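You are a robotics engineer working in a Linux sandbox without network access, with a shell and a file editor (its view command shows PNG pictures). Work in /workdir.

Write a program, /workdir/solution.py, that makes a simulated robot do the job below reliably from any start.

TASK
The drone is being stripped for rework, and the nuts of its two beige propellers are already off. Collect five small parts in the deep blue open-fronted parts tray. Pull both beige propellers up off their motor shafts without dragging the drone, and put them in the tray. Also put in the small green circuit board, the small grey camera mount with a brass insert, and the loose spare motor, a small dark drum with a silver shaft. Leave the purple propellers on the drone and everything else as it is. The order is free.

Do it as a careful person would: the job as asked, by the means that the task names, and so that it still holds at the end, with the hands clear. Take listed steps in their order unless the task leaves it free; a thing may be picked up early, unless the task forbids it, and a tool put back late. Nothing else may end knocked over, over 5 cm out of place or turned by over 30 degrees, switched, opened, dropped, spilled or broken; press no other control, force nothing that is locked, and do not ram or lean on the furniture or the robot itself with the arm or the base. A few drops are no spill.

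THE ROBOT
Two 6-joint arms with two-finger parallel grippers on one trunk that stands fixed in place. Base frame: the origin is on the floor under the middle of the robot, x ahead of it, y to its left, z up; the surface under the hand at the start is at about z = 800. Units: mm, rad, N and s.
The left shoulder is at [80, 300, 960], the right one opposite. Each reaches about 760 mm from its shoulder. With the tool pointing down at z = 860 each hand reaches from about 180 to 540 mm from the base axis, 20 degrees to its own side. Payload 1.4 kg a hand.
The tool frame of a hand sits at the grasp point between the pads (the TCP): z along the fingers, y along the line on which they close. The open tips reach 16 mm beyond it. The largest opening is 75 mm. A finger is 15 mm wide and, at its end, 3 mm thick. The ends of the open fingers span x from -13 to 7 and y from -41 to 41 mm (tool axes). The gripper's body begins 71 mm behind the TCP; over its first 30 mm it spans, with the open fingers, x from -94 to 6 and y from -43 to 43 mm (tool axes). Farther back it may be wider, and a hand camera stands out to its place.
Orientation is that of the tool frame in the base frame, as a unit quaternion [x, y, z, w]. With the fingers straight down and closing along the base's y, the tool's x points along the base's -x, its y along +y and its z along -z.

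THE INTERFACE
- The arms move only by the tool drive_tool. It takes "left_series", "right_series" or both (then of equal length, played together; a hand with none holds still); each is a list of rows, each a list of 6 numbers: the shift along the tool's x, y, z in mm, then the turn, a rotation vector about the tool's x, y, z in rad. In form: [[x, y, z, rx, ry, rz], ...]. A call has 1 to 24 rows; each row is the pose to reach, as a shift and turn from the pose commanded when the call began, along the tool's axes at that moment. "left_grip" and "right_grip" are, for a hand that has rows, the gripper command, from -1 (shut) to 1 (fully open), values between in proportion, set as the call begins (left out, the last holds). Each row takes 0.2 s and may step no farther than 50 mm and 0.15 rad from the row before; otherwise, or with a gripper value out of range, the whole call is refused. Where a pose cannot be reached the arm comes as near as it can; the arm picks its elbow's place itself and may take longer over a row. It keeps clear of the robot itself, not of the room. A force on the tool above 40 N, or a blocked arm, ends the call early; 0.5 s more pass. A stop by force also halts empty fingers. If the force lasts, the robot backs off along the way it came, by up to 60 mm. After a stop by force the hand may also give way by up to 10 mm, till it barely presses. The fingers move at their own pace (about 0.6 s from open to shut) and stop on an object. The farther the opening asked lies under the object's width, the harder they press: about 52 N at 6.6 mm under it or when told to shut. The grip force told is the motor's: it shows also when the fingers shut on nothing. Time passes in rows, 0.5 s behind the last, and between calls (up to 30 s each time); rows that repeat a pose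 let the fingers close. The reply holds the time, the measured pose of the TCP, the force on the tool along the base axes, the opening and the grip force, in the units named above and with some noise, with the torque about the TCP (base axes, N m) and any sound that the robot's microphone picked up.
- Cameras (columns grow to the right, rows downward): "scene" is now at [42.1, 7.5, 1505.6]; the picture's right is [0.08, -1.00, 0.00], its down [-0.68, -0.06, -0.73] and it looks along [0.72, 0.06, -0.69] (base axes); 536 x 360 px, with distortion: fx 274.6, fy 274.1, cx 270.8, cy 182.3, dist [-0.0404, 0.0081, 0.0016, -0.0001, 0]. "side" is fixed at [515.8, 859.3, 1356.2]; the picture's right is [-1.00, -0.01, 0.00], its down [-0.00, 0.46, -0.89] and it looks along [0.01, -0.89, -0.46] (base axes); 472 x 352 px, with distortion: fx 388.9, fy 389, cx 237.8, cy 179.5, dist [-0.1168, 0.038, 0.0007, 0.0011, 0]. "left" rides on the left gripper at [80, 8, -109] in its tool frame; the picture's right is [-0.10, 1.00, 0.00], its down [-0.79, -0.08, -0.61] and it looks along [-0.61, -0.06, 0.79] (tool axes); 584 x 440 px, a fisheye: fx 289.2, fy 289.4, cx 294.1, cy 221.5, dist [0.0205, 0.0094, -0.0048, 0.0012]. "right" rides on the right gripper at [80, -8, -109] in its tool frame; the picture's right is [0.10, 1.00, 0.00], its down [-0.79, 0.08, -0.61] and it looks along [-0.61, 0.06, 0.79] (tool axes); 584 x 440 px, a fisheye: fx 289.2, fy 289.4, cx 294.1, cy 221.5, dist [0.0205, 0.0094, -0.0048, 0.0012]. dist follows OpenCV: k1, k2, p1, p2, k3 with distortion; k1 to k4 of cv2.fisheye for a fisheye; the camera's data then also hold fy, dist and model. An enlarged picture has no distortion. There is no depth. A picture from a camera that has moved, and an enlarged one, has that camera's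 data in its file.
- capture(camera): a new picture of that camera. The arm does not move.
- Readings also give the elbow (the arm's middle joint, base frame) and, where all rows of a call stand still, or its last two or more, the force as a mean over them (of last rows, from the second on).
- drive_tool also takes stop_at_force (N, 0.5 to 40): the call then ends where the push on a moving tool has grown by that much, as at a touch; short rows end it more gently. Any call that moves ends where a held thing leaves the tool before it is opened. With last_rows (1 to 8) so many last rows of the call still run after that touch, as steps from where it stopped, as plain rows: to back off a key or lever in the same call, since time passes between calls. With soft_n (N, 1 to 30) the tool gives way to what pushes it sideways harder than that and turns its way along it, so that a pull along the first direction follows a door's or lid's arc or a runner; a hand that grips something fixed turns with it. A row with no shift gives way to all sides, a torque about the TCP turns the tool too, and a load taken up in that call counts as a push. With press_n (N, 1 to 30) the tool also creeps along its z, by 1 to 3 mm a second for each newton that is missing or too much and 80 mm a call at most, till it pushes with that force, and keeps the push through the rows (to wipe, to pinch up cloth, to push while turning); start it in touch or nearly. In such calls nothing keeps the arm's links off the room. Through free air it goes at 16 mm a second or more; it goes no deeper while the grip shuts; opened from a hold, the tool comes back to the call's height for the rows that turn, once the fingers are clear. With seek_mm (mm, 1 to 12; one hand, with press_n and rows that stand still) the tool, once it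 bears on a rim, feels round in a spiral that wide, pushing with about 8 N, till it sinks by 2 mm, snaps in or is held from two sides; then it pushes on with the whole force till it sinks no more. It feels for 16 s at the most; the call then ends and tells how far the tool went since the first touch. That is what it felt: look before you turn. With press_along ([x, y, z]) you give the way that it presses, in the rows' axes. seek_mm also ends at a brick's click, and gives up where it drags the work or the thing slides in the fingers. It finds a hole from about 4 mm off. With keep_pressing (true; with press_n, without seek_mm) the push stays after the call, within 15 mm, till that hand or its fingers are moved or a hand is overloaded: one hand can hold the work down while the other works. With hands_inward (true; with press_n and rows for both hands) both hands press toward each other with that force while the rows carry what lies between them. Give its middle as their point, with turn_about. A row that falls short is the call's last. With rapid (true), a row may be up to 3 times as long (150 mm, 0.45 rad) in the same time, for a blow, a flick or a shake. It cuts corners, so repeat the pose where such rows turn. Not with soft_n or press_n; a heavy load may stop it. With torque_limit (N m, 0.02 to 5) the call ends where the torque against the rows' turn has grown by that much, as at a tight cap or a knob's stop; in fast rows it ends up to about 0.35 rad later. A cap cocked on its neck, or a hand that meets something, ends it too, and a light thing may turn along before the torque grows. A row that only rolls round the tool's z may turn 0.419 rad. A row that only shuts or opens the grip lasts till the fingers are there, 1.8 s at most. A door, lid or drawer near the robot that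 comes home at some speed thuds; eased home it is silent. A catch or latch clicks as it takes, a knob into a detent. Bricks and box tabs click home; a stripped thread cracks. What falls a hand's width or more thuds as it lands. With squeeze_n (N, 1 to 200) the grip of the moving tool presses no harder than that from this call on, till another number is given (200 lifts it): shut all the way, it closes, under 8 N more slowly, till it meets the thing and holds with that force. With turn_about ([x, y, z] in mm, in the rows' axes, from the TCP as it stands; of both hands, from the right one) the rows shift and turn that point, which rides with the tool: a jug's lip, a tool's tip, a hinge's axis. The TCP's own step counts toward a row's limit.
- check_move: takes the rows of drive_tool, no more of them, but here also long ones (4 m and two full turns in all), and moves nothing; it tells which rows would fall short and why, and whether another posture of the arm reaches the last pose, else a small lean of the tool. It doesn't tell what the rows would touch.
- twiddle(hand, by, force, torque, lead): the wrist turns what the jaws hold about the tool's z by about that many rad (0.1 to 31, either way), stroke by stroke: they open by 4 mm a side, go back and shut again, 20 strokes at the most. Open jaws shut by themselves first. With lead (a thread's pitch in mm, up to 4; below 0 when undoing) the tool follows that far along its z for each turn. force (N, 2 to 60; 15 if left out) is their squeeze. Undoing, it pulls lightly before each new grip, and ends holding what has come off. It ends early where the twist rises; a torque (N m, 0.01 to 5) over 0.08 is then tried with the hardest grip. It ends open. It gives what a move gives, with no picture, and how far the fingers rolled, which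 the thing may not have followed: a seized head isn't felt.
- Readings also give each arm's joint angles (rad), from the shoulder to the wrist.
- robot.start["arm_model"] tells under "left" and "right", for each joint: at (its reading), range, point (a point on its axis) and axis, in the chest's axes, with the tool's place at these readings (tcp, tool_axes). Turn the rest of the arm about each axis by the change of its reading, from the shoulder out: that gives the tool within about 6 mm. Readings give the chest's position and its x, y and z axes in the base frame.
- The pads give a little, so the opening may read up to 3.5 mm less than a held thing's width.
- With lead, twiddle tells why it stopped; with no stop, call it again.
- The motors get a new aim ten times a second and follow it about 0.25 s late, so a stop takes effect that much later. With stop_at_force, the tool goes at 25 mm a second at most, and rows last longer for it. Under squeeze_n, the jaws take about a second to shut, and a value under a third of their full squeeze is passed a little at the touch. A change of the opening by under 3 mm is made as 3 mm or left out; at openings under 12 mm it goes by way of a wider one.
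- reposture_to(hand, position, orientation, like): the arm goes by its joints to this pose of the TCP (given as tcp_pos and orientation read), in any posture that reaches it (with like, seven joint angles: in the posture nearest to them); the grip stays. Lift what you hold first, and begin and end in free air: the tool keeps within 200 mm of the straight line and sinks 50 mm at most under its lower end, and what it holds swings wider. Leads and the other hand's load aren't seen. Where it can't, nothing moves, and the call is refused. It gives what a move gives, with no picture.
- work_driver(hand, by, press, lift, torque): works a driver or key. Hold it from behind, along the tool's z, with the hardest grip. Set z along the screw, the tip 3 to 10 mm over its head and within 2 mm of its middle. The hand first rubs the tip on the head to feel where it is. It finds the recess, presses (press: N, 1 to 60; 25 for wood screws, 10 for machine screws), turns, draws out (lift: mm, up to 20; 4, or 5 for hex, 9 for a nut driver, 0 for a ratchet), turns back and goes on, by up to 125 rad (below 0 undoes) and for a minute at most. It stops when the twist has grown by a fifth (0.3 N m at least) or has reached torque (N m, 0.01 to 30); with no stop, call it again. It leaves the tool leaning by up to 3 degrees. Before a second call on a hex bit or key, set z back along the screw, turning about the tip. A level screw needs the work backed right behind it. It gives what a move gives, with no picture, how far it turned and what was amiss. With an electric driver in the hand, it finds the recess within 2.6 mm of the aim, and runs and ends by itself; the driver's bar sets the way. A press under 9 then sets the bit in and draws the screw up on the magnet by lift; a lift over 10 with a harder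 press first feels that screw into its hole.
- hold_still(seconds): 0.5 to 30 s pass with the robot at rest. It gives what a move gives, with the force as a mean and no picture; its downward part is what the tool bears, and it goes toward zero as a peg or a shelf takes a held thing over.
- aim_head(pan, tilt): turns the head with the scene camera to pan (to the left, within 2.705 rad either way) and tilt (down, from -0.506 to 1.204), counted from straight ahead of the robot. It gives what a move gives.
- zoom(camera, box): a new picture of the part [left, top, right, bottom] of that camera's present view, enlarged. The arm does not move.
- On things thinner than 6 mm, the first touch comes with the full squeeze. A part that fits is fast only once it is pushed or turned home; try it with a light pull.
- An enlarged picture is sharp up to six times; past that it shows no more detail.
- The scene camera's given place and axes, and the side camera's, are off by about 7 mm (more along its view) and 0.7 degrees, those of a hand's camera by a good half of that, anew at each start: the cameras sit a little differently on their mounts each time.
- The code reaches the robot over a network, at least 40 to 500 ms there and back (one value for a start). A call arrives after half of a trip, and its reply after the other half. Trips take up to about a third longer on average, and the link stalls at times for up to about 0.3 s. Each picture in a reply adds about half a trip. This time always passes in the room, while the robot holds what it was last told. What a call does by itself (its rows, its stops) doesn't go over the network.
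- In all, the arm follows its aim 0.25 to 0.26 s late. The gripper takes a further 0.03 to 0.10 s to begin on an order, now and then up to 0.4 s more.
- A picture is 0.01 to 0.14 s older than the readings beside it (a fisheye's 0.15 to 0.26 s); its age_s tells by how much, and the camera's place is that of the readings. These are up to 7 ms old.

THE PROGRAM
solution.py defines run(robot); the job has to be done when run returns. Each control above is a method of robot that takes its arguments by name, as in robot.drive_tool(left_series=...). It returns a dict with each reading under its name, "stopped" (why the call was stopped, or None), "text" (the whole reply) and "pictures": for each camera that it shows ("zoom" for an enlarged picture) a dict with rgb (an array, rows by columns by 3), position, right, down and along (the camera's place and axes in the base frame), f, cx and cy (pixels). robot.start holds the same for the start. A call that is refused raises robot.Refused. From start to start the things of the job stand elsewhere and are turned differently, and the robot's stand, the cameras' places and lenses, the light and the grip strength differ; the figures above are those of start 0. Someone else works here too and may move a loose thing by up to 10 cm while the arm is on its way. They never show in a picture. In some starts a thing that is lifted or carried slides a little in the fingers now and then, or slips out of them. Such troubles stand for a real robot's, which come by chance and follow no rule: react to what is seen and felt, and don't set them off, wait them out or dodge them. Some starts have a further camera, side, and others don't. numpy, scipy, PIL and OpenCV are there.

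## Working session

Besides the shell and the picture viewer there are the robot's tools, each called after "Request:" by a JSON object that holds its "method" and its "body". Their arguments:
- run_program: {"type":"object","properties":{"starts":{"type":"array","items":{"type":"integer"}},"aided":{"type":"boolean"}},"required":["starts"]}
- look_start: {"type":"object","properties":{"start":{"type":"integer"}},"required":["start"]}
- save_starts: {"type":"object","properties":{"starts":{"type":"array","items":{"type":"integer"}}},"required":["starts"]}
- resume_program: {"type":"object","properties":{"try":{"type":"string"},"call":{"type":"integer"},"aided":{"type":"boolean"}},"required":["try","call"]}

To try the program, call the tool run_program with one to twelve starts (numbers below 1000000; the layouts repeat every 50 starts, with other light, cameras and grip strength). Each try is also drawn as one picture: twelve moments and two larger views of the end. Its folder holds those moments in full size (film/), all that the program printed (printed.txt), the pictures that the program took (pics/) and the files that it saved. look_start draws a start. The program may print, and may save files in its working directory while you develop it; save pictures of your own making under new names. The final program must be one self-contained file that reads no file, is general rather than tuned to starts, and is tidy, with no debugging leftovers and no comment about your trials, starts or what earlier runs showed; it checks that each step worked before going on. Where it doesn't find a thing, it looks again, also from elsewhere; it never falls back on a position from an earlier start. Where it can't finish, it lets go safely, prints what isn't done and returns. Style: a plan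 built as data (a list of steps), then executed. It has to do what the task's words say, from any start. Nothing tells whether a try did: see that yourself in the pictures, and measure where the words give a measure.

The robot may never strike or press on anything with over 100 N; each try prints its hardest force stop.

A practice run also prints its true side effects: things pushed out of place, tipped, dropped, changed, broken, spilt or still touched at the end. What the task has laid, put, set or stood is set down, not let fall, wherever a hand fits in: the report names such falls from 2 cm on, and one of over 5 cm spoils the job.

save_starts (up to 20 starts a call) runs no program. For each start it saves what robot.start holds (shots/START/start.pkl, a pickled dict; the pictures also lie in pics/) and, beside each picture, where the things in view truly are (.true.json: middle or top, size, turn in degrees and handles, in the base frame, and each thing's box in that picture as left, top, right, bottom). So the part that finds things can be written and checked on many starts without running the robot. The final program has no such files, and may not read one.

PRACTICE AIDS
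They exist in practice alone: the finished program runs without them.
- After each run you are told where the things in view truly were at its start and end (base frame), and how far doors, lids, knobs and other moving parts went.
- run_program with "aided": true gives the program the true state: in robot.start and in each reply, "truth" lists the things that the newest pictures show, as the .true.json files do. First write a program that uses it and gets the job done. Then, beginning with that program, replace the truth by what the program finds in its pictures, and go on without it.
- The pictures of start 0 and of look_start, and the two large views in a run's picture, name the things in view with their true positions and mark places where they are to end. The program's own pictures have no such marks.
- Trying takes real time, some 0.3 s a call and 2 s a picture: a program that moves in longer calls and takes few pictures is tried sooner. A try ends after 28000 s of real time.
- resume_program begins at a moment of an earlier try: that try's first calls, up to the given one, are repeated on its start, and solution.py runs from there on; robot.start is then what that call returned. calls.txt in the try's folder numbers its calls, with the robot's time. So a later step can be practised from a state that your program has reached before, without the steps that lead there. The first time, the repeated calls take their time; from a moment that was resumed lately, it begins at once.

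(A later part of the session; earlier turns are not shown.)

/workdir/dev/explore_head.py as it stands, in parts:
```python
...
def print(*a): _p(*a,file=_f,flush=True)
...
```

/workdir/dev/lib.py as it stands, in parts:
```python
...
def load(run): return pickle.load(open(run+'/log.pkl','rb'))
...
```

Request:
{"method": "run_program", "body": {"starts": [135,103,112,120,126], "aided": true}}

```text
start 135: the program ran to its end; ended at 914 s after 488 calls; force stops 0; side effects: parts bin was pushed out of place; parts bin is still touched; parts bin was dropped, not set down; prop fl was dropped, not set down; propeller was let fall 4 cm into its place; propeller was let fall 10 cm into its place; picture: runs/040_start135/film.png
truly, at the start (base frame, mm): propeller middle [716.0, -32.0, 842.0], turned -90.0 degrees; parts bin middle [446.0, 230.0, 862.0], turned -67.0 degrees; propeller middle [696.0, -224.0, 842.0], turned -90.0 degrees; spare motor middle [560.0, -5.0, 802.0], turned 179.0 degrees; circuit board middle [456.0, 40.0, 801.0], turned -94.0 degrees; printed camera mount middle [401.0, -25.0, 807.0], turned 127.0 degrees; circuit board middle [650.0, 290.0, 806.0], turned -82.0 degrees; brass insert middle [401.0, -25.0, 817.0], slid to 0.0 (shut 0.0, open 5.0); battery pack middle [660.0, 450.0, 824.0], turned -90.0 degrees; front left motor middle [698.0, -211.0, 831.0], turned to 0.0 degrees (shut 0.0, open 360.0); spare motor's bell middle [560.0, -5.0, 811.0], turned to -0.0 degrees (shut 0.0, open 360.0); solder reel middle [745.0, 170.0, 843.0], turned to -0.0 degrees (shut 0.0, open 360.0); solder dispenser middle [736.0, 170.0, 829.0], turned -90.0 degrees; plug of the red pack middle [660.0, 577.0, 809.0], turned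 0.0 degrees; battery pack middle [740.0, 480.0, 824.0], turned -90.0 degrees; battery checker middle [800.0, 290.0, 817.0], turned -86.0 degrees
truly, at the end (base frame, mm): propeller middle [225.0, 485.0, 780.0], turned -78.0 degrees; parts bin middle [257.0, 518.0, 842.0], turned 118.0 degrees; propeller middle [171.0, 474.0, 793.0], turned -172.0 degrees; spare motor middle [222.0, 429.0, 765.0], turned -87.0 degrees; circuit board middle [201.0, 478.0, 756.0], turned 32.0 degrees; printed camera mount middle [206.0, 525.0, 764.0], turned -91.0 degrees
truly, parts that move: brass insert slides from 0 (shut) to 5 (open) mm: 0 at the start, 0 to 0 on the way, 0 at the end; front left motor turns from 0 (shut) to 360 (open) degrees: 0 at the start, -7.4 to 0 on the way, -4.7 at the end; spare motor's bell turns from 0 (shut) to 360 (open) degrees: -0 at the start, -2.4 to 0.9 on the way, 0.9 at the end; solder reel turns from 0 (shut) to 360 (open) degrees: -0 at the start, -0 to -0 on the way, -0 at the end; front right motor turns from 0 (shut) to 360 (open) degrees: 0 at the start, -4.4 to 0.3 on the way, -4.4 at the end; front battery strap turns from -12 (shut) to 35 (open) degrees: -0 at the start, -0.1 to -0 on the way, -0.1 at the end; rear left motor turns from 0 (shut) to 360 (open) degrees: 0 at the start, 0 to 0 on the way, 0 at the end; rear battery strap turns from -12 (shut) to 35 (open) degrees: 0 at the start, 0 to 0 on the way, 0 at the end
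put the camera mount in the tray: the mount slipped from the fingers
put the camera mount in the tray: the mount is not where it was
put the circuit board in the tray: the tray does not seem to be where it was
put the circuit board in the tray: the tray does not seem to be where it was
put the first propeller in the tray: the propeller slipped from the fingers
put the first propeller in the tray: stopped in row 7 (left hand): the held thing left the tool; the commanded pose is now the measured one
The propeller was lost over the tray and is not on the bench, so it is taken to have fallen in.
put the camera mount in the tray: something holds the left hand back
put the camera mount in the tray: the mount does not show where it was set down
All five parts are in the tray.

start 103: the program ran to its end; ended at 1536 s after 821 calls; force stops 0; side effects: spare motor on the floor; parts bin was pushed out of place; picture: runs/040_start103/film.png
truly, at the start (base frame, mm): propeller middle [766.0, 118.0, 842.0], turned -90.0 degrees; parts bin middle [490.0, 420.0, 862.0], turned -7.0 degrees; propeller middle [746.0, -74.0, 842.0], turned -90.0 degrees; spare motor middle [476.0, 215.0, 802.0], turned 97.0 degrees; circuit board middle [409.0, 241.0, 801.0], turned 114.0 degrees; printed camera mount middle [495.0, 89.0, 807.0], turned -139.0 degrees; spare motor's bell middle [476.0, 215.0, 811.0], turned to -0.0 degrees (shut 0.0, open 360.0); brass insert middle [495.0, 89.0, 817.0], slid to 0.0 (shut 0.0, open 5.0); circuit board middle [700.0, 440.0, 806.0], turned -82.0 degrees; front left motor middle [748.0, -61.0, 831.0], turned to 0.0 degrees (shut 0.0, open 360.0)
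truly, at the end (base frame, mm): propeller middle [769.0, 112.0, 842.0], turned -108.0 degrees; parts bin middle [531.0, 309.0, 864.0], turned -75.0 degrees; propeller middle [750.0, -76.0, 842.0], turned -90.0 degrees; circuit board middle [556.0, 244.0, 801.0], turned -80.0 degrees; printed camera mount middle [487.0, 243.0, 814.0], turned -163.0 degrees
truly, parts that move: spare motor's bell turns from 0 (shut) to 360 (open) degrees: -0 at the start, -0 to 0.3 on the way, 0.3 at the end; brass insert slides from 0 (shut) to 5 (open) mm: 0 at the start, 0 to 0 on the way, 0 at the end; front left motor turns from 0 (shut) to 360 (open) degrees: 0 at the start, 0 to 0 on the way, -0 at the end; front right motor turns from 0 (shut) to 360 (open) degrees: 0 at the start, -17.8 to 0 on the way, -17.8 at the end; solder reel turns from 0 (shut) to 360 (open) degrees: -0 at the start, -0 to -0 on the way, -0 at the end; front battery strap turns from -12 (shut) to 35 (open) degrees: -0 at the start, -0.1 to -0 on the way, -0.1 at the end; rear battery strap turns from -12 (shut) to 35 (open) degrees: 0 at the start, 0 to 0 on the way, 0 at the end; rear right motor turns from 0 (shut) to 360 (open) degrees: 0 at the start, 0 to 0 on the way, -0 at the end
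re motor in the tray: no hand has a way to the motor
put the spare motor in the tray: no hand has a way to the motor
put the spare motor in the tray: no hand has a way to the motor
put the circuit board in the tray: the tray does not seem to be where it was
put the circuit board in the tray: the board slipped from the fingers
The board was lost over the tray and is not on the bench, so it is taken to have fallen in.
pull the right beige propeller off: something keeps the right hand from the blade
pull the right beige propeller off: something keeps the right hand from the blade
pull the right beige propeller off: something keeps the right hand from the blade
pull the right beige propeller off: something keeps the right hand from the blade
pull the right beige propeller off: something keeps the right hand from the blade
put the first propeller in the tray: no propeller is off the drone
put the first propeller in the tray: no propeller is off the drone
put the first propeller in the tray: no propeller is off the drone
put the first propeller in the tray: no propeller is off the drone
put the first propeller in the tray: no propeller is off the drone
pull the left beige propeller off: something keeps the right hand from the blade
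pull the left beige propeller off: something keeps the right hand from the blade
pull the left beige propeller off: something keeps the right hand from the blade
pull the left beige propeller off: something keeps the right hand from the blade
pull the left beige propeller off: something keeps the right hand from the blade
put the second propeller in the tray: no propeller is off the drone
put the second propeller in the tray: no propeller is off the drone
put the second propeller in the tray: no propeller is off the drone
put the second propeller in the tray: no propeller is off the drone
put the second propeller in the tray: no propeller is off the drone
put the spare motor in the tray: no hand has a way to the motor
put the spare motor in the tray: no hand has a way to the motor
put the spare motor in the tray: no hand has a way to the motor
put the spare motor in the tray: no hand has a way to the motor
put the spare motor in the tray: no hand has a way to the motor
pull the right beige propeller off: something keeps the right hand from the blade
Not done: put the spare motor in the tray; pull the right beige propeller off; put the first propeller in the tray; pull the left beige propeller off; put the second propeller in the tray

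start 112: the program ran to its end; ended at 718 s after 383 calls; force stops 0; side effects: none; picture: runs/040_start112/film.png
truly, at the start (base frame, mm): propeller middle [616.0, -32.0, 842.0], turned -90.0 degrees; parts bin middle [368.0, 205.0, 862.0], turned 3.0 degrees; propeller middle [596.0, -224.0, 842.0], turned -90.0 degrees; spare motor middle [350.0, -56.0, 802.0], turned 112.0 degrees; circuit board middle [427.0, 9.0, 801.0], turned -179.0 degrees; printed camera mount middle [380.0, -126.0, 807.0], turned -62.0 degrees; brass insert middle [380.0, -126.0, 817.0], slid to -0.0 (shut 0.0, open 5.0); front left motor middle [598.0, -211.0, 831.0], turned to 0.0 degrees (shut 0.0, open 360.0); circuit board middle [550.0, 290.0, 806.0], turned -82.0 degrees; spare motor's bell middle [350.0, -56.0, 811.0], turned to -0.0 degrees (shut 0.0, open 360.0); battery pack middle [560.0, 450.0, 824.0], turned -90.0 degrees; racing drone middle [668.0, -122.0, 853.0], turned 117.0 degrees; front battery strap middle [691.0, -123.0, 865.0], turned to -0.0 degrees (shut -12.0, open 35.0); front right motor middle [603.0, -30.0, 831.0], turned to 0.0 degrees (shut 0.0, open 360.0); propeller middle [727.0, -205.0, 842.0], turned -90.0 degrees; rear left motor middle [734.0, -214.0, 831.0], turned to 0.0 degrees (shut 0.0, open 360.0)
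truly, at the end (base frame, mm): propeller middle [392.0, 213.0, 818.0], turned -21.0 degrees; parts bin middle [374.0, 204.0, 862.0], turned 6.0 degrees; propeller middle [381.0, 202.0, 816.0], turned 101.0 degrees; spare motor middle [381.0, 145.0, 806.0], turned 179.0 degrees; circuit board middle [372.0, 269.0, 805.0], turned 7.0 degrees; printed camera mount middle [377.0, 181.0, 811.0], turned 97.0 degrees
truly, parts that move: brass insert slides from 0 (shut) to 5 (open) mm: -0 at the start, -0 to -0 on the way, 0 at the end; front left motor turns from 0 (shut) to 360 (open) degrees: 0 at the start, -0.6 to 2 on the way, 1.7 at the end; spare motor's bell turns from 0 (shut) to 360 (open) degrees: -0 at the start, -0.1 to -0 on the way, -0 at the end; front battery strap turns from -12 (shut) to 35 (open) degrees: -0 at the start, -0.1 to -0 on the way, -0.1 at the end; front right motor turns from 0 (shut) to 360 (open) degrees: 0 at the start, 0 to 2.5 on the way, 0.4 at the end; rear left motor turns from 0 (shut) to 360 (open) degrees: 0 at the start, 0 to 0 on the way, 0 at the end; rear battery strap turns from -12 (shut) to 35 (open) degrees: 0 at the start, 0 to 0 on the way, 0 at the end; solder reel turns from 0 (shut) to 360 (open) degrees: -0 at the start, -0 to -0 on the way, -0 at the end
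put the camera mount in the tray: the mount slipped from the fingers
put the circuit board in the tray: the board slipped from the fingers
put the circuit board in the tray: the board is not where it was
put the first propeller in the tray: the propeller slipped from the fingers
put the second propeller in the tray: the fingers missed the propeller
All five parts are in the tray.

start 120: the program ran to its end; ended at 658 s after 359 calls; force stops 0; side effects: none; picture: runs/040_start120/film.png
truly, at the start (base frame, mm): propeller middle [766.0, 118.0, 842.0], turned -90.0 degrees; parts bin middle [494.0, 446.0, 862.0], turned 62.0 degrees; propeller middle [746.0, -74.0, 842.0], turned -90.0 degrees; spare motor middle [563.0, 66.0, 802.0], turned -160.0 degrees; circuit board middle [558.0, 164.0, 801.0], turned 154.0 degrees; printed camera mount middle [506.0, 162.0, 807.0], turned 86.0 degrees; brass insert middle [506.0, 162.0, 817.0], slid to 0.0 (shut 0.0, open 5.0); spare motor's bell middle [563.0, 66.0, 811.0], turned to -0.0 degrees (shut 0.0, open 360.0); circuit board middle [700.0, 440.0, 806.0], turned -82.0 degrees; solder reel middle [795.0, 320.0, 843.0], turned to -0.0 degrees (shut 0.0, open 360.0); front right motor middle [753.0, 120.0, 831.0], turned to 0.0 degrees (shut 0.0, open 360.0); solder dispenser middle [786.0, 320.0, 829.0], turned -90.0 degrees; front left motor middle [748.0, -61.0, 831.0], turned to 0.0 degrees (shut 0.0, open 360.0)
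truly, at the end (base frame, mm): propeller middle [465.0, 450.0, 816.0], turned -142.0 degrees; parts bin middle [494.0, 446.0, 862.0], turned 62.0 degrees; propeller middle [459.0, 477.0, 809.0], turned 93.0 degrees; spare motor middle [567.0, 406.0, 806.0], turned -141.0 degrees; circuit board middle [443.0, 471.0, 805.0], turned -118.0 degrees; printed camera mount middle [528.0, 429.0, 811.0], turned -28.0 degrees
truly, parts that move: brass insert slides from 0 (shut) to 5 (open) mm: 0 at the start, 0 to 0 on the way, 0 at the end; spare motor's bell turns from 0 (shut) to 360 (open) degrees: -0 at the start, -1.4 to -0 on the way, -1.4 at the end; solder reel turns from 0 (shut) to 360 (open) degrees: -0 at the start, -0 to -0 on the way, -0 at the end; front right motor turns from 0 (shut) to 360 (open) degrees: 0 at the start, -5.1 to 0.7 on the way, -5.1 at the end; front left motor turns from 0 (shut) to 360 (open) degrees: 0 at the start, -17.4 to 0.1 on the way, -17.4 at the end; front battery strap turns from -12 (shut) to 35 (open) degrees: -0 at the start, -0.1 to -0 on the way, -0.1 at the end; rear battery strap turns from -12 (shut) to 35 (open) degrees: 0 at the start, 0 to 0 on the way, 0 at the end; rear right motor turns from 0 (shut) to 360 (open) degrees: 0 at the start, 0 to 0 on the way, 0 at the end
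put the camera mount in the tray: the mount slipped from the fingers
put the circuit board in the tray: the board slipped from the fingers
put the first propeller in the tray: the propeller slipped from the fingers
All five parts are in the tray.

start 126: the program ran to its end; ended at 907 s after 440 calls; force stops 0; side effects: none; picture: runs/040_start126/film.png
truly, at the start (base frame, mm): propeller middle [716.0, 18.0, 842.0], turned -90.0 degrees; parts bin middle [433.0, 218.0, 862.0], turned -157.0 degrees; propeller middle [696.0, -174.0, 842.0], turned -90.0 degrees; spare motor middle [465.0, 1.0, 802.0], turned -4.0 degrees; circuit board middle [394.0, 2.0, 801.0], turned 165.0 degrees; printed camera mount middle [549.0, 8.0, 807.0], turned 112.0 degrees; spare motor's bell middle [465.0, 1.0, 811.0], turned to -0.0 degrees (shut 0.0, open 360.0); circuit board middle [650.0, 340.0, 806.0], turned -82.0 degrees; front left motor middle [698.0, -161.0, 831.0], turned to 0.0 degrees (shut 0.0, open 360.0); solder reel middle [745.0, 220.0, 843.0], turned to -0.0 degrees (shut 0.0, open 360.0); solder dispenser middle [736.0, 220.0, 829.0], turned -90.0 degrees; front right motor middle [703.0, 20.0, 831.0], turned to 0.0 degrees (shut 0.0, open 360.0); battery pack middle [660.0, 500.0, 824.0], turned -90.0 degrees; battery checker middle [800.0, 340.0, 817.0], turned -86.0 degrees; racing drone middle [768.0, -72.0, 853.0], turned 117.0 degrees
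truly, at the end (base frame, mm): propeller middle [426.0, 234.0, 823.0], turned -169.0 degrees; parts bin middle [433.0, 218.0, 862.0], turned -157.0 degrees; propeller middle [442.0, 203.0, 813.0], turned -68.0 degrees; spare motor middle [413.0, 267.0, 806.0], turned -29.0 degrees; circuit board middle [448.0, 193.0, 805.0], turned 17.0 degrees; printed camera mount middle [434.0, 232.0, 811.0], turned 104.0 degrees
truly, parts that move: spare motor's bell turns from 0 (shut) to 360 (open) degrees: -0 at the start, -0 to 4.4 on the way, 4.4 at the end; front left motor turns from 0 (shut) to 360 (open) degrees: 0 at the start, -25.7 to 0 on the way, -25.7 at the end; solder reel turns from 0 (shut) to 360 (open) degrees: -0 at the start, -0 to -0 on the way, -0 at the end; front right motor turns from 0 (shut) to 360 (open) degrees: 0 at the start, -8.3 to 0 on the way, -8.3 at the end; front battery strap turns from -12 (shut) to 35 (open) degrees: -0 at the start, -0.1 to -0 on the way, -0 at the end; rear battery strap turns from -12 (shut) to 35 (open) degrees: 0 at the start, 0 to 0 on the way, -0 at the end; brass insert slides from 0 (shut) to 5 (open) mm: 0 at the start, 0 to 0 on the way, 0 at the end; rear left motor turns from 0 (shut) to 360 (open) degrees: 0 at the start, 0 to 0 on the way, 0 at the end
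put the spare motor in the tray: the motor is not where it was
put the camera mount in the tray: the mount slipped from the fingers
put the camera mount in the tray: the mount is not where it was
put the circuit board in the tray: the board slipped from the fingers
put the circuit board in the tray: the board is not where it was
put the first propeller in the tray: the propeller slipped from the fingers
All five parts are in the tray.
```

```bash
cd /workdir; for s in 135 103 112 120 126; do echo == $s; grep -E "\] (DROPPED|NO DROP|slide|off |EXC|TROUBLE|STOPPED|grip |placed|DEV)" runs/040_start$s/out.txt | sed -E 's/ +/ /g; s/placed \[.*\] [0-9.]+ T/placed T/; s/ x \[[^]]*\]//' | cut -c1-130 | head -40; tail -1 runs/040_start$s/printed.txt; done
```

```text
== 135
[18] grip motor left lean 35 28.0 58.0 20
[31] placed T[395, 205, 808, -108, 11]
[34] grip mount left lean 7 32.0 62.0 29
[44] DROPPED mount 30 [548.4 146.5 800. ] T[549, 148, 807, 113, 0]
[45] TROUBLE the mount slipped from the fingers 
[56] slide mount left [550.2 145.2 800. ] [-50.2 -35.2 0. ] z [ 0.3 0.2 -0.9] T[549, 148, 807, 113, 0]
[68] off T[504, 124, 807, 117, 0]
[78] slide mount left [506. 121.2 800. ] [-26. -21.2 0. ] z [ 0. 0. -1.] T[504, 124, 807, 117, 0]
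[87] off T[489, 111, 807, 118, 0]
[97] slide mount left [490.8 108.3 800. ] [-30.8 -8.3 0. ] z [ 0.1 0.2 -1. ] T[489, 111, 807, 118, 0]
[100] TROUBLE the mount is not where it was 
[112] slide mount left [490.8 108.3 800. ] [-30.8 -8.3 0. ] z [ 0.1 0.2 -1. ] T[489, 111, 807, 118, 0]
[122] off T[461, 106, 807, 118, 0]
[133] grip board left lean 0 36.0 66.0 23
[144] DROPPED board 70 [338.2 107.3 800. ] T[340, 109, 801, 5, 0]
[147] TROUBLE the tray does not seem to be where it was 
[161] TROUBLE the tray does not seem to be where it was 
[175] slide board left [339.9 106.9 800. ] [ 40.1 -96.9 0. ] z [ 0.1 0.2 -1. ] T[340, 109, 801, 5, 0]
[184] off T[380, 36, 801, 4, 0]
[195] grip board left lean 0 36.0 66.0 31
[208] placed T[221, 468, 804, 31, 1]
[276] grip propeller left lean 35 13.0 75.0 40
[286] DROPPED propeller 70 [434.1 444.5 800. ] T[438, 438, 804, -37, 0]
[287] TROUBLE the propeller slipped from the fingers 
[298] slide propeller left [429.5 443.8 800. ] [ 50.5 -63.8 0. ] z [ 0. 0. -1.] T[438, 438, 804, -37, 0]
[307] off T[466, 398, 804, -38, 0]
[317] grip propeller left lean 35 13.0 75.0 40
[328] STOPPED stopped in row 7 (left hand): the held thing left the tool; the commanded pose is now the measured one
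[328] TROUBLE stopped in row 7 (left hand): the held thing left the tool; the commanded pose is now the measured one 
[411] grip propeller left lean 35 13.0 75.0 40
[424] placed T[250, 477, 823, -74, 39]
[437] grip mount left lean 0 32.0 62.0 30
[448] TROUBLE something holds the left hand back 
[465] placed T[302, 528, 821, -141, 4]
[468] TROUBLE the mount does not show where it was set down 
All five parts are in the tray.
== 103
[18] grip motor left lean 0 28.0 58.0 32
[27] STOPPED stopped in row 7 (left hand): the held thing left the tool; the commanded pose is now the measured one
[27] TROUBLE stopped in row 7 (left hand): the held thing left the tool; the commanded pose is now the measured one 
[50] TROUBLE no hand has a way to the motor 
[72] TROUBLE no hand has a way to the motor 
[94] TROUBLE no hand has a way to the motor 
[116] TROUBLE no hand has a way to the motor 
[127] grip mount left lean 7 32.0 62.0 27
[135] NO DROP SPOT mount
[140] placed T[481, 347, 813, -98, 5]
[143] grip board left lean 14 36.0 66.0 26
[155] DROPPED board 90 [554.1 260.1 800. ] T[552, 270, 801, -79, 0]
[159] TROUBLE the tray does not seem to be where it was 
[161] STOPPED stopped in row 3 (left hand): the held thing left the tool; the commanded pose is now the measured one
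[162] TROUBLE the board slipped from the fingers 
[217] TROUBLE something keeps the right hand from the blade 
[261] TROUBLE something keeps the right hand from the blade 
[306] TROUBLE something keeps the right hand from the blade 
[349] TROUBLE something keeps the right hand from the blade 
[392] TROUBLE something keeps the right hand from the blade 
[405] TROUBLE no propeller is off the drone 
[414] TROUBLE no propeller is off the drone 
[423] TROUBLE no propeller is off the drone 
[432] TROUBLE no propeller is off the drone 
[441] TROUBLE no propeller is off the drone 
[468] TROUBLE something keeps the right hand from the blade 
[497] TROUBLE something keeps the right hand from the blade 
[526] TROUBLE something keeps the right hand from the blade 
[555] TROUBLE something keeps the right hand from the blade 
[584] TROUBLE something keeps the right hand from the blade 
[595] TROUBLE no propeller is off the drone 
[604] TROUBLE no propeller is off the drone 
[613] TROUBLE no propeller is off the drone 
[622] TROUBLE no propeller is off the drone 
[631] TROUBLE no propeller is off the drone 
[660] TROUBLE no hand has a way to the motor 
[682] TROUBLE no hand has a way to the motor 
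[704] TROUBLE no hand has a way to the motor 
[726] TROUBLE no hand has a way to the motor 
[748] TROUBLE no hand has a way to the motor 
Not done: put the spare motor in the tray; pull the right beige propeller off; put the first propeller in the tray; pull the left beige propeller off; put the second propeller in the tray
== 112
[18] grip motor left lean 0 28.0 58.0 32
[32] placed T[373, 147, 806, 175, 0]
[35] grip mount left lean 21 32.0 62.0 24
[47] DROPPED mount 70 [253.9 150.9 800. ] T[250, 154, 807, 10, 0]
[48] TROUBLE the mount slipped from the fingers 
[59] slide mount left [252.1 150. 800. ] [ 57.9 -180. 0. ] z [ 0.3 -0. -1. ] T[250, 154, 807, 10, 0]
[70] off T[312, -9, 807, -11, 0]
[81] grip mount left lean 0 32.0 62.0 32
[94] placed T[374, 184, 811, 94, 0]
[97] grip board left lean 7 36.0 66.0 29
[108] DROPPED board 70 [261.1 141.9 800. ] T[262, 146, 801, 30, 0]
[109] TROUBLE the board slipped from the fingers 
[121] slide board left [263.8 141.7 800. ] [ 46.2 -161.7 0. ] z [ 0.3 0.2 -0.9] T[262, 146, 801, 30, 0]
[124] TROUBLE the board is not where it was 
[136] slide board left [263.8 141.7 800. ] [ 46.2 -161.7 0. ] z [ 0.3 0.2 -0.9] T[262, 146, 801, 30, 0]
[147] off T[305, 16, 801, 27, 0]
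[158] grip board left lean 7 36.0 66.0 29
[171] placed T[370, 269, 808, 5, 7]
[234] grip propeller left lean 35 13.0 75.0 40
[245] DROPPED propeller 50 [450.2 30.5 800. ] T[456, 33, 804, 19, 0]
[246] TROUBLE the propeller slipped from the fingers 
[257] grip propeller left lean 42 13.0 75.0 26
[274] placed T[388, 204, 824, 81, 6]
[337] grip propeller left lean 35 13.0 75.0 40
[346] TROUBLE the fingers missed the propeller 
[357] grip propeller left lean 35 13.0 75.0 34
[370] placed T[394, 213, 824, -22, 4]
All five parts are in the tray.
== 120
[18] grip motor left lean 28 28.0 58.0 23
[31] placed T[568, 405, 807, -141, 8]
[34] grip mount left lean 7 44.0 74.0 27
[44] DROPPED mount 30 [552. 277.8 800. ] T[545, 285, 807, 28, 0]
[45] TROUBLE the mount slipped from the fingers 
[56] slide mount left [550.5 277.6 800. ] [-20.5 -27.6 0. ] z [ 0. 0. -1.] T[545, 285, 807, 28, 0]
[65] off T[532, 265, 807, 29, 0]
[75] grip mount left lean 42 32.0 50.0 12
[88] placed T[530, 427, 822, -28, 31]
[91] grip board left lean 0 36.0 66.0 27
[101] DROPPED board 30 [585.5 279.6 800. ] T[582, 287, 801, 171, 0]
[102] TROUBLE the board slipped from the fingers 
[113] slide board left [586. 277.9 800. ] [-56. -57.9 0. ] z [ 0.3 0.4 -0.9] T[582, 287, 801, 171, 0]
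[122] off T[540, 251, 801, 170, 0]
[132] grip board left lean 14 36.0 66.0 26
[145] placed T[442, 471, 810, -118, 14]
[214] grip propeller left lean 35 13.0 75.0 40
[225] DROPPED propeller 70 [574.1 283.9 800. ] T[553, 292, 804, 177, 0]
[226] TROUBLE the propeller slipped from the fingers 
[237] slide propeller left [571.6 280.8 800. ] [ -51.6 -100.8 0. ] z [ 0. 0.2 -1. ] T[553, 292, 804, 177, 0]
[248] off T[526, 236, 804, -174, 0]
[258] grip propeller left lean 35 13.0 75.0 40
[271] placed T[459, 477, 830, 93, 11]
[333] grip propeller left lean 35 13.0 75.0 40
[346] placed T[465, 449, 829, -143, 14]
All five parts are in the tray.
== 126
[18] grip motor left lean 0 28.0 58.0 29
[24] grip motor left lean 0 28.0 58.0 27
[26] TROUBLE the motor is not where it was 
[38] grip motor left lean 21 28.0 58.0 25
[51] placed T[414, 265, 806, -28, 4]
[54] grip mount left lean 42 44.0 74.0 14
[65] DROPPED mount 30 [366.6 130.7 800. ] T[348, 127, 807, 96, 0]
[66] TROUBLE the mount slipped from the fingers 
[77] slide mount left [362. 132.5 800. ] [ 28. -62.5 0. ] z [ 0.2 0.1 -1. ] T[348, 127, 807, 96, 0]
[80] TROUBLE the mount is not where it was 
[92] slide mount left [362. 132.4 800. ] [ 28. -62.4 0. ] z [ 0.2 0.1 -1. ] T[348, 127, 807, 96, 0]
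[102] off T[385, 71, 807, 95, 0]
[114] slide mount left [398.5 76.6 800. ] [ 21.5 -26.6 0. ] z [ 0. 0. -1.] T[385, 71, 807, 95, 0]
[124] off T[406, 55, 807, 95, 0]
[135] grip mount left lean 14 32.0 62.0 4
[149] placed T[431, 235, 825, 113, 7]
[152] grip board left lean 0 36.0 66.0 29
[162] DROPPED board 30 [486.9 61.6 800. ] T[475, 49, 801, 85, 0]
[163] TROUBLE the board slipped from the fingers 
[174] slide board left [487.7 54.3 800. ] [-57.7 -64.3 0. ] z [ 0.1 0.2 -1. ] T[475, 49, 801, 85, 0]
[177] TROUBLE the board is not where it was 
[189] slide board left [487.8 54.3 800. ] [-57.8 -64.3 0. ] z [ 0.1 0.2 -1. ] T[475, 49, 801, 85, 0]
[199] off T[436, 8, 801, 85, 0]
[210] grip board left lean 7 36.0 54.0 26
[223] placed T[443, 197, 816, 23, 17]
[290] grip propeller left lean 35 13.0 75.0 40
[295] grip propeller left lean 35 13.0 75.0 40
[305] DROPPED propeller 50 [547.5 72.3 800. ] T[546, 67, 804, 33, 0]
[306] TROUBLE the propeller slipped from the fingers 
[317] slide propeller left [547.2 65.8 800. ] [-127.2 -115.8 0. ] z [ 0.4 0.2 -0.9] T[546, 67, 804, 33, 0]
[327] off T[529, 48, 804, 33, 0]
[338] grip propeller left lean 42 13.0 63.0 31
[352] placed T[442, 211, 825, -69, 6]
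[414] grip propeller left lean 35 13.0 75.0 40
[427] placed T[426, 234, 823, -166, 0]
All five parts are in the tray.
```

```bash
cd /workdir && cat > dev/t73.py <<'E'
import pickle,sys,numpy as np
st,L=pickle.load(open(f'/workdir/runs/{sys.argv[1]}/log.pkl','rb'))
last=None
for i,(n,kw,o) in enumerate(L[:int(sys.argv[2])],1):
    for t in o.get('truth',[]):
        if t['name']=='parts bin':
            c=np.r_[t['centre'],t['yaw']]
            if last is None or np.abs(c-last).max()>4: print(i,n,c.round(),'L',np.round(o.get('left_tcp_pos',0)),'rows',len(kw.get('left_series',[])),len(kw.get('right_series',[])),np.round(o.get('left_force',0)));last=c
E
python3 dev/t73.py 040_start135 230 | head -20; echo; python3 dev/t73.py 040_start103 230 | head; echo; awk -F'[][]' '$2>=143 && $2<=166' runs/040_start135/out.txt | grep -v "glide\|TEXT" | cut -c1-200 | head -30
```

```text
1 drive_tool [446. 230. 862. -67.] L [397. 301. 987.] rows 3 0 [-0. -0. -2.]
145 drive_tool [445. 225. 863. -65.] L [341. 114. 892.] rows 5 0 [ 1. -1.  2.]
146 drive_tool [335. 303. 873. -32.] L [306. 165. 912.] rows 8 0 [-2.  0.  3.]
149 drive_tool [336. 294. 926. -34.] L [304. 161. 976.] rows 3 0 [-3.  1. -7.]
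150 drive_tool [ 334.  571. 1214.    9.] L [ 366.  450. 1256.] rows 18 0 [ 1.  2. -3.]
160 drive_tool [350. 451. 912. -12.] L [382. 327. 961.] rows 16 0 [-7. -1. -5.]
163 drive_tool [420. 445. 907. -41.] L [382. 323. 986.] rows 1 0 [-10.  -1.  -7.]
164 drive_tool [ 322.  561. 1213.   21.] L [ 366.  450. 1263.] rows 18 0 [ 1. -1. -3.]
174 drive_tool [264. 510. 844. 114.] L [421. 155. 981.] rows 18 0 [-3.  2. -1.]

1 drive_tool [490. 420. 862.  -7.] L [305. 301. 984.] rows 3 0 [ 1.  0. -3.]
156 drive_tool [417. 346. 862.  39.] L [549. 272. 912.] rows 5 0 [ 1. -0.  0.]
157 drive_tool [541. 358. 884. -69.] L [450. 264. 926.] rows 24 0 [ 7. -0. -1.]
158 drive_tool [543. 335. 887. -77.] L [454. 257. 907.] rows 8 0 [ 1. -1.  5.]
161 drive_tool [531. 309. 864. -76.] L [454. 258. 975.] rows 3 0 [-1.  0.  1.]

[144] DROPPED board 70 [338.2 107.3 800. ] T[340, 109, 801, 5, 0]
[145] STEP put the circuit board in the tray 295.0
[145] ways [(8, 6, 108, 287), (14, 6, 164, 1375), (18, 9, 163, 3660), (15, 6, 164, 1774)]
[145] tray [16.  0. 20.] tilt 0.0 rows 8 6 t 295.0
[147] blue beside 2425
[147] TROUBLE the tray does not seem to be where it was 
[159] STEP put the circuit board in the tray 306.9
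[159] ways [(17, 6, 108, 1648), (16, 6, 164, 2536), (15, 9, 163, 1037), (16, 6, 164, 809)]
[159] tray [16.  0. 20.] tilt 0.0 rows 16 6 t 306.9
[161] blue beside 471
[161] TROUBLE the tray does not seem to be where it was 
```

View /workdir/runs/040_start103/film.png

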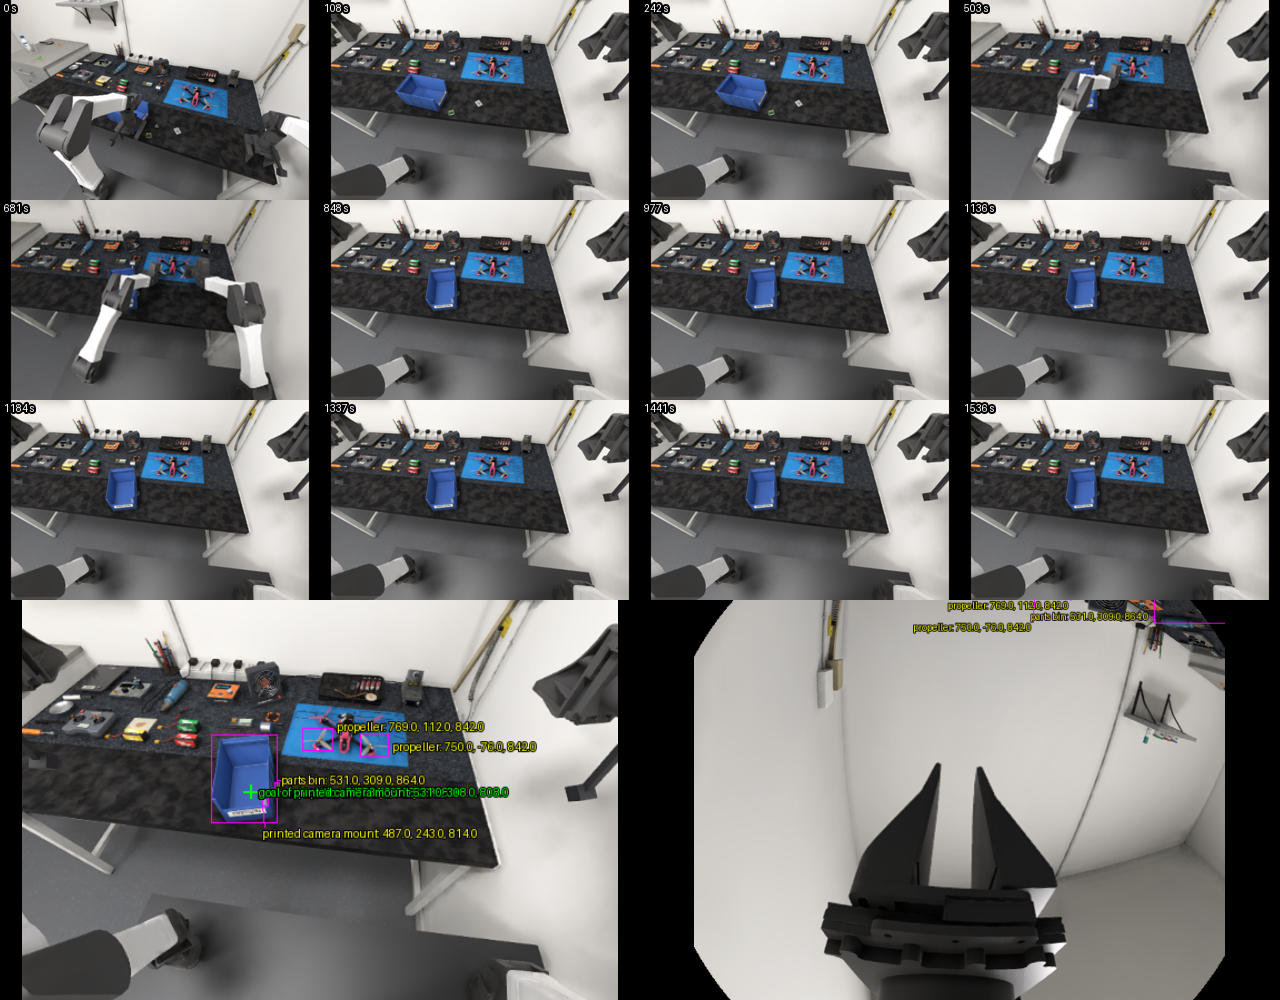

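```bash
cd /workdir && python3 - <<'E'
import pickle,numpy as np
from scipy.spatial.transform import Rotation
for s,lo,hi in((135,141,147),(103,152,158)):
    st,L=pickle.load(open(f'/workdir/runs/040_start{s}/log.pkl','rb'))
    for i in range(lo,hi):
        n,kw,o=L[i-1]
        tr=[(np.round(t['centre']),round(t['yaw']),round(t['tilt'])) for t in o.get('truth',[]) if t['name']=='parts bin']
        R=Rotation.from_quat(o['left_orientation']).as_matrix()
        print(s,i,n,o['clock'],np.round(o['left_tcp_pos']),'y',R[:,1].round(1),'z',R[:,2].round(1),o['left_gripper_width'],kw.get('left_grip'),tr)
E
awk -F'[][]' '$2>=18 && $2<=52' runs/040_start103/out.txt | grep -v "glide\|TEXT\|fix" | cut -c1-220 | head -20;  awk -F'[][]' '$2>=186 && $2<=218' runs/040_start103/out.txt | grep -v "TEXT" | cut -c1-150 | tail -14
```

```text
135 141 drive_tool 279.3 [460.  42. 818.] y [ 1.  -0.1 -0. ] z [-0.  0. -1.] 34.8 -1.0 [(array([446., 230., 862.]), -67, 0)]
135 142 drive_tool 288.5 [ 330.  118. 1083.] y [ 0.1  1.  -0.3] z [ 0.5 -0.3 -0.8] 34.8 None [(array([446., 230., 862.]), -67, 0)]
135 143 drive_tool 291.0 [340. 112. 894.] y [-0.1  1.   0. ] z [-0.  0. -1.] 34.8 None [(array([446., 230., 862.]), -67, 0)]
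135 144 drive_tool 292.9 [340. 112. 893.] y [-0.1  1.   0. ] z [-0.  0. -1.] 54.8 0.46666666666666656 [(array([446., 230., 862.]), -67, 0)]
135 145 drive_tool 295.0 [341. 114. 892.] y [-0.1  1.   0. ] z [-0.  0. -1.] 4.6 -1.0 [(array([445., 225., 863.]), -65, 0)]
135 146 drive_tool 299.3 [306. 165. 912.] y [-0.4  0.9  0. ] z [ 0.  0. -1.] 2.6 None [(array([335., 303., 873.]), -32, 6)]
103 152 drive_tool 307.0 [410. 239. 818.] y [ 0.9  0.4 -0. ] z [-0.1  0.2 -1. ] 34.9 -1.0 [(array([490., 420., 862.]), -7, 0)]
103 153 drive_tool 319.8 [502. 240. 978.] y [-0.8  0.5 -0.2] z [ 0.2 -0.1 -1. ] 34.9 None [(array([490., 420., 862.]), -7, 0)]
103 154 drive_tool 322.3 [551. 272. 912.] y [-1.  -0.2 -0. ] z [ 0.  -0.2 -1. ] 34.9 None [(array([490., 420., 862.]), -7, 0)]
103 155 drive_tool 325.1 [552. 272. 912.] y [-1.  -0.2 -0. ] z [ 0.1 -0.2 -1. ] 54.9 0.46666666666666656 [(array([490., 420., 862.]), -7, 0)]
103 156 drive_tool 327.3 [549. 272. 912.] y [-1.  -0.2  0. ] z [ 0.  -0.2 -1. ] 4.8 -1.0 [(array([417., 346., 862.]), 39, 0)]
103 157 drive_tool 334.3 [450. 264. 926.] y [0.7 0.7 0.1] z [ 0.   0.1 -1. ] 2.2 None [(array([541., 358., 884.]), -69, 12)]
[18] seat 2 [  0.    0.  -11.9  -0.2  -0.1   0. ]
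[18] survey [492.3 411.1 800. ] 262.0 0.98 ('mount', array([494.1,  80.9, 800. ]), 40, 1.79) ('motor', array([473.5, 205.5, 800. ]), 0, 1.55) ('board', array([408.4, 232.8, 800. ]), 23, 0.49) ('propeller', array([750.4, 
[18] STEP put the spare motor in the tray 11.1
[18] grip motor left lean 0 28.0 58.0 32
[20] seen motor (array([0.5, 1. , 0. ]), 0, 1.84)
[22] seen motor (array([-1.,  0.,  0.]), 0, 1.7)
[24] lean [ 0.5 -0.5  0.5]
[25] down [ 0.5 -0.3 -0.4] T[476, 215, 802, 97, 0]
[26] shut 26.6 [ 0.6  0.  -0.2] T[476, 215, 802, 97, 0]
[26] ways [(17, 6, 104, 305), (17, 8, 159, 854), (18, 10, 159, 2380), (18, 7, 160, 1367)]
[26] tray [80.  0. 20.] tilt 0.0 rows 17 6 t 51.2
[27] STOPPED stopped in row 7 (left hand): the held thing left the tool; the commanded pose is now the measured one
[27] TROUBLE stopped in row 7 (left hand): the held thing left the tool; the commanded pose is now the measured one 
[39] survey [492.  411.5 800. ] 262.0 0.97 ('mount', array([494.2,  80.9, 800. ]), 40, 1.8) ('board', array([408.5, 232.7, 800. ]), 23, 0.49) ('motor', array([655.7, 209.3, 800. ]), 0, 0.0) ('propeller', array([750.4, 10
[39] STEP put the spare motor in the tray 62.3
[50] TROUBLE no hand has a way to the motor 
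[206] fix right [-5.  -4.3  0.7 -0.3 -0.   0.1] 125
[207] glide right 5 False [-10.3  -2.4 -17.2] [ -1.8   5.1 -58.1  21.1  -3.7  -5.8] [0. 0. 0. 0. 0. 0.]
[208] fix right [ 0.6 -1.2  1.4  0.4 -0.  -0.1] 50
[209] glide right 2 False [ -9.9  -1.5 -17.4] [ -3.3   0.1 -50.1  17.4  -5.  -10.8] [0. 0. 0. 0. 0. 0.]
[210] glide right 4 False [-11.5  -3.2 -20. ] [ -1.2   2.3 -59.3  17.1  -3.7  -8.9] [0. 0. 0. 0. 0. 0.]
[211] glide right 4 False [ -9.9  -0.5 -16.4] [ -4.5   1.  -49.5  18.   -4.4 -10.4] [0. 0. 0. 0. 0. 0.]
[212] glide right 4 False [-11.4  -3.  -19.8] [ -1.9   1.5 -60.1  21.7  -5.5  -9.7] [0. 0. 0. 0. 0. 0.]
[213] glide right 4 False [ -9.7  -1.2 -16.7] [ -3.1   0.3 -49.5  18.8  -3.2  -9.8] [0. 0. 0. 0. 0. 0.]
[214] glide left 1 True [ 0.  -0.1  1.5] [ 2.   1.1 -6.4 16.5  8.4 -5.6] [ -0.8  -3.8   0.9  -6.4   0.7 -23.6]
[214] eased [ 0.9 -0.9 -0.2  1.  -1.5  0.4] T[767, 117, 842, -92, 0] T[820, 27, 853, 117, 0]
[216] glide left 8 True [-0.7 -1.4 -0.9] [  1.2   0.3  -1.2   1.7  -2.6 -21.3] [ -0.8  -3.8   0.9  -6.4   0.7 -23.6]
[217] glide left 8 False [ 0.2  0.  -0.2] [-1.2 -0.   0.5 -0.8 -4.1 -2.3] [ -0.8  -3.8   0.9  -6.4   0.7 -23.6]
[217] released T[767, 117, 842, -92, 0] T[820, 27, 853, 117, 0]
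[217] TROUBLE something keeps the right hand from the blade 
```

```bash
cd /workdir && awk -F'[][]' '$2>=186 && $2<=208' runs/040_start103/out.txt | grep -v "fix" | cut -c1-220 | tail -16; python3 - <<'E'
import pickle,numpy as np
st,L=pickle.load(open(f'/workdir/runs/040_start103/log.pkl','rb'))
for i in range(203,214):
    n,kw,o=L[i-1]
    print(i,n,np.round(o['right_tcp_pos']),np.round(o['right_joint angles'],2),np.round(o['right_force']),np.round(o['right_elbow']),np.round(o['left_tcp_pos']))
E
grep "blade right" runs/0{35,37,38,39}_start{153,203}/out.txt 2>/dev/null | cut -c1-160 | head -4;  grep "\] blade" runs/040_start103/out.txt | cut -c1-160 | head -12
```

```text
[194] survey [534.1 302.  800. ] 194.0 0.97 ('motor', array([654.1,  69.8, 800. ]), 0, 0.0) ('propeller', array([750.4, 109.7, 838.5]), 4, 0.65) ('propeller', array([743.7, -71.1, 838.5]), 33, 0.8)
[194] blade left [-27.1  32.8   7.4] pitch 27.0 x [ 0.3 -0.9  0.1] gap 15
[197] glide left 6 False [-2.6 -1.5 -5.7] [ 1.8 -0.5 -9.  -6.3 -6.2 -1.3] [-2.3  1.5  4.8 -8.4  5.9  2.3]
[199] glide left 3 False [ 0.  -1.5 -3.9] [  0.   -8.5  -0.8  12.9  -7.  -15.7] [ -1.7   1.3   2.1 -10.3   4.    1.9]
[200] glide left 1 False [-1.1 -1.3 -2. ] [  2.4  -1.1   0.5  -4.3   1.8 -16.1] [-1.7 -3.3  1.7 -3.2  0.2 -6.7]
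[201] glide left 1 False [-0.9  0.4 -1.9] [ -0.9   0.3  -2.2  -1.9  -1.  -18.1] [ -0.4  -3.9   1.9  -5.6   1.2 -15.6]
[202] glide left 6 True [-0.5 -0.1  2.8] [ 1.5  7.  -9.  10.   5.2 -6.5] [ -0.8  -3.8   0.9  -6.4   0.7 -23.6]
[202] at [-0.5 -0.1  2.8  0.3 -0.4 -0. ] T[766, 118, 842, -90, 0] T[818, 28, 853, 117, 0]
[203] shut 1.2 [-0.7 -0.4  0.9  0.3 -0.1  0. ] T[766, 118, 843, -92, 0] T[819, 28, 853, 117, 0]
[204] holding [-19.6, 4.4, 7.9] T[819, 28, 853, 117, 0]
[204] blade right [ -2.7 -41.2   6.9] pitch 22.0 x [-0.  1.  0.] gap 23
[207] glide right 5 False [-10.3  -2.4 -17.2] [ -1.8   5.1 -58.1  21.1  -3.7  -5.8] [0. 0. 0. 0. 0. 0.]
203 drive_tool [ 408. -257. 1288.] [ 0.01 -0.39  0.    1.55  0.53  1.34  0.  ] [1. 0. 2.] [ -21. -301. 1204.] [727. 148. 850.]
204 drive_tool [ 408. -257. 1288.] [ 0.01 -0.39  0.    1.55  0.53  1.34  0.  ] [1. 0. 2.] [ -21. -301. 1204.] [727. 148. 848.]
205 drive_tool [ 708. -106.  937.] [ 0.28  0.85  0.    1.4  -0.3   1.78  1.72] [-6. -2.  1.] [ 270. -240. 1134.] [728. 147. 848.]
runs/037_start203/out.txt:[107] blade right [ -2.4 -41.9   6.9] pitch 22.0 x [-0.2  1.   0. ] gap 26
runs/038_start203/out.txt:[35] blade right [ -2.1 -41.2   6.9] pitch 22.0 x [-0.1  1.   0. ] gap 31
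runs/039_start203/out.txt:[35] blade right [ -2.3 -41.2   6.9] pitch 22.0 x [-0.1  1.   0. ] gap 31
[194] blade left [-27.1  32.8   7.4] pitch 27.0 x [ 0.3 -0.9  0.1] gap 15
[204] blade right [ -2.7 -41.2   6.9] pitch 22.0 x [-0.  1.  0.] gap 23
[239] blade left [-25.6  33.3   7.3] pitch 28.0 x [ 0.4 -0.9  0. ] gap 16
[248] blade right [ -2.5 -43.2   6.9] pitch 22.0 x [ 0. -1.  0.] gap 21
[283] blade left [-21.2  36.1   7.4] pitch 28.0 x [ 0.3 -1.   0.1] gap 17
[293] blade right [ -2.5 -42.5   6.9] pitch 21.0 x [-0.3  1.   0.1] gap 21
[328] blade left [-19.1  36.6   7.3] pitch 28.0 x [ 0.4 -0.9  0. ] gap 17
[336] blade right [ -1.9 -44.4   6.7] pitch 21.0 x [ 0.3 -1.  -0.1] gap 29
[371] blade left [-18.5  36.9   7.3] pitch 28.0 x [ 0.4 -0.9  0. ] gap 18
[379] blade right [ -1.2 -45.5   6.4] pitch 19.0 x [ 0.5 -0.8 -0.2] gap 26
[459] blade right [ -0.5 -46.3   6.1] pitch 15.0 x [ 0.7 -0.7 -0.3] gap 21
[488] blade right [ -2.8 -41.2   6.9] pitch 22.0 x [-0.  1.  0.] gap 31Traceback (most recent call last):
  File "<stdin>", line 5, in <module>
KeyError: 'right_tcp_pos'
```

```bash
cd /workdir && python3 - <<'E'
import pickle,numpy as np
def show(run,rng):
    st,L=pickle.load(open(f'/workdir/runs/{run}/log.pkl','rb'))
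    for i in rng:
        n,kw,o=L[i-1]
        if 'right_tcp_pos' in o: print(run,i,np.round(o['right_tcp_pos']),np.round(o['right_joint angles'],2),np.round(o['right_force']),np.round(o['right_elbow']),o['right_gripper_width'])
show('040_start103',range(205,214));show('040_start103',range(489,496));show('039_start203',range(36,43))
E
awk -F'[][]' '$2>=35 && $2<=43' runs/039_start203/out.txt | grep "glide right" | cut -c1-160;  awk -F'[][]' '$2>=204 && $2<=210' runs/040_start103/out.txt | grep "TEXT" | cut -c1-260 | head -5; grep "\] fix right" runs/040_start103/out.txt | head -3;  grep "\] fix right" runs/039_start203/out.txt | head -3
```

```text
040_start103 205 [ 708. -106.  937.] [ 0.28  0.85  0.    1.4  -0.3   1.78  1.72] [-6. -2.  1.] [ 270. -240. 1134.] 20.6
040_start103 207 [ 712. -102.  870.] [ 0.28  1.01  0.    1.4  -0.44  1.78  1.73] [-4. -1.  3.] [ 294. -232. 1100.] 20.6
040_start103 209 [ 712. -100.  848.] [ 0.29  1.07  0.    1.39 -0.48  1.79  1.73] [-7. -2.  4.] [ 301. -229. 1088.] 20.6
040_start103 210 [ 711. -102.  845.] [ 0.29  1.06  0.    1.4  -0.48  1.79  1.73] [-2.  0. -3.] [ 301. -229. 1088.] 20.6
040_start103 211 [712. -99. 849.] [ 0.29  1.06  0.    1.39 -0.48  1.79  1.73] [ 2. -0. -1.] [ 300. -228. 1088.] 20.6
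040_start103 212 [ 711. -102.  845.] [ 0.29  1.06  0.    1.4  -0.48  1.79  1.73] [-8. -3.  2.] [ 301. -229. 1088.] 20.6
040_start103 213 [ 713. -100.  848.] [ 0.29  1.06  0.    1.39 -0.48  1.79  1.73] [-4. -2.  2.] [ 301. -229. 1088.] 20.6
040_start103 489 [ 719. -105.  935.] [ 0.27  0.9   0.    1.31 -0.23  1.76  1.71] [-4. -2.  1.] [ 278. -239. 1124.] 20.6
040_start103 491 [ 722. -106.  871.] [ 0.27  1.03  0.    1.34 -0.41  1.77  1.73] [5. 1. 0.] [ 298. -233. 1095.] 20.6
040_start103 493 [ 718. -104.  847.] [ 0.28  1.08  0.    1.35 -0.44  1.78  1.73] [-8. -2.  3.] [ 303. -231. 1085.] 20.6
040_start103 494 [ 717. -105.  845.] [ 0.28  1.08  0.    1.35 -0.44  1.78  1.73] [-8. -4.  3.] [ 303. -231. 1085.] 20.6
040_start103 495 [ 718. -104.  848.] [ 0.28  1.08  0.    1.35 -0.45  1.78  1.73] [-6. -3.  2.] [ 303. -231. 1085.] 20.6
039_start203 36 [ 732. -105.  934.] [ 0.27  0.95  0.    1.21 -0.19  1.76  1.65] [-2. -1.  0.] [ 287. -238. 1113.] 20.3
039_start203 38 [ 724. -103.  877.] [ 0.27  1.04  0.    1.33 -0.43  1.77  1.69] [-0. -1.  2.] [ 298. -233. 1094.] 20.3
039_start203 40 [723. -99. 861.] [ 0.28  1.08  0.    1.33 -0.47  1.77  1.7 ] [-3. -2.  2.] [ 302. -230. 1085.] 20.3
039_start203 41 [ 724. -101.  862.] [ 0.28  1.08  0.    1.33 -0.47  1.77  1.71] [-7. -2.  2.] [ 303. -231. 1085.] 20.3
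039_start203 42 [744. -96. 855.] [ 0.27  1.18  0.    1.16 -0.42  1.76  1.71] [-8. -1.  3.] [ 314. -229. 1062.] 20.3
[38] glide right 5 False [-0.6 -1.8 -2.6] [ 4.  -0.3 -3.4 -2.2  6.9  8.2] [0. 0. 0. 0. 0. 0.]
[40] glide right 3 False [-1.4  0.3 -2.3] [-1.7  1.  -4.7 -3.4 -2.8  2.9] [ 1.2 -0.1 -1.  -0.7  2.1  2.5]
[41] glide right 1 False [-0.3 -1.2 -1.1] [ 0.9  1.1 -1.5 -5.6 -2.1 -3.4] [ 0.3  0.5 -3.6 -2.5  0.5  4. ]
[42] glide right 6 True [-1.2  2.   0.5] [ -2.8   1.6 -10.   15.7   1.5  -4.4] [ 0.8  1.1 -4.4 -5.6 -0.6  2.2]
[48] fix right [  0.1 -12.7  -3.4  -1.7   0.9   2.3] 281
[50] fix right [-1.   2.1 -0.4  0.6 -0.2  0.1] 344
[70] fix right [ 0.4 -1.5 -0.  -0.3  0.  -0.3] 349
[37] fix right [ 8.5 -0.4 -5.3 -2.7  1.6  1. ] 67
[39] fix right [ 0.8 -1.9 -3.7 -0.6 -0.1 -0.3] 26
[67] fix right [ 2.5  0.5 -1.7 -0.7 -0.4 -0.2] 188
```

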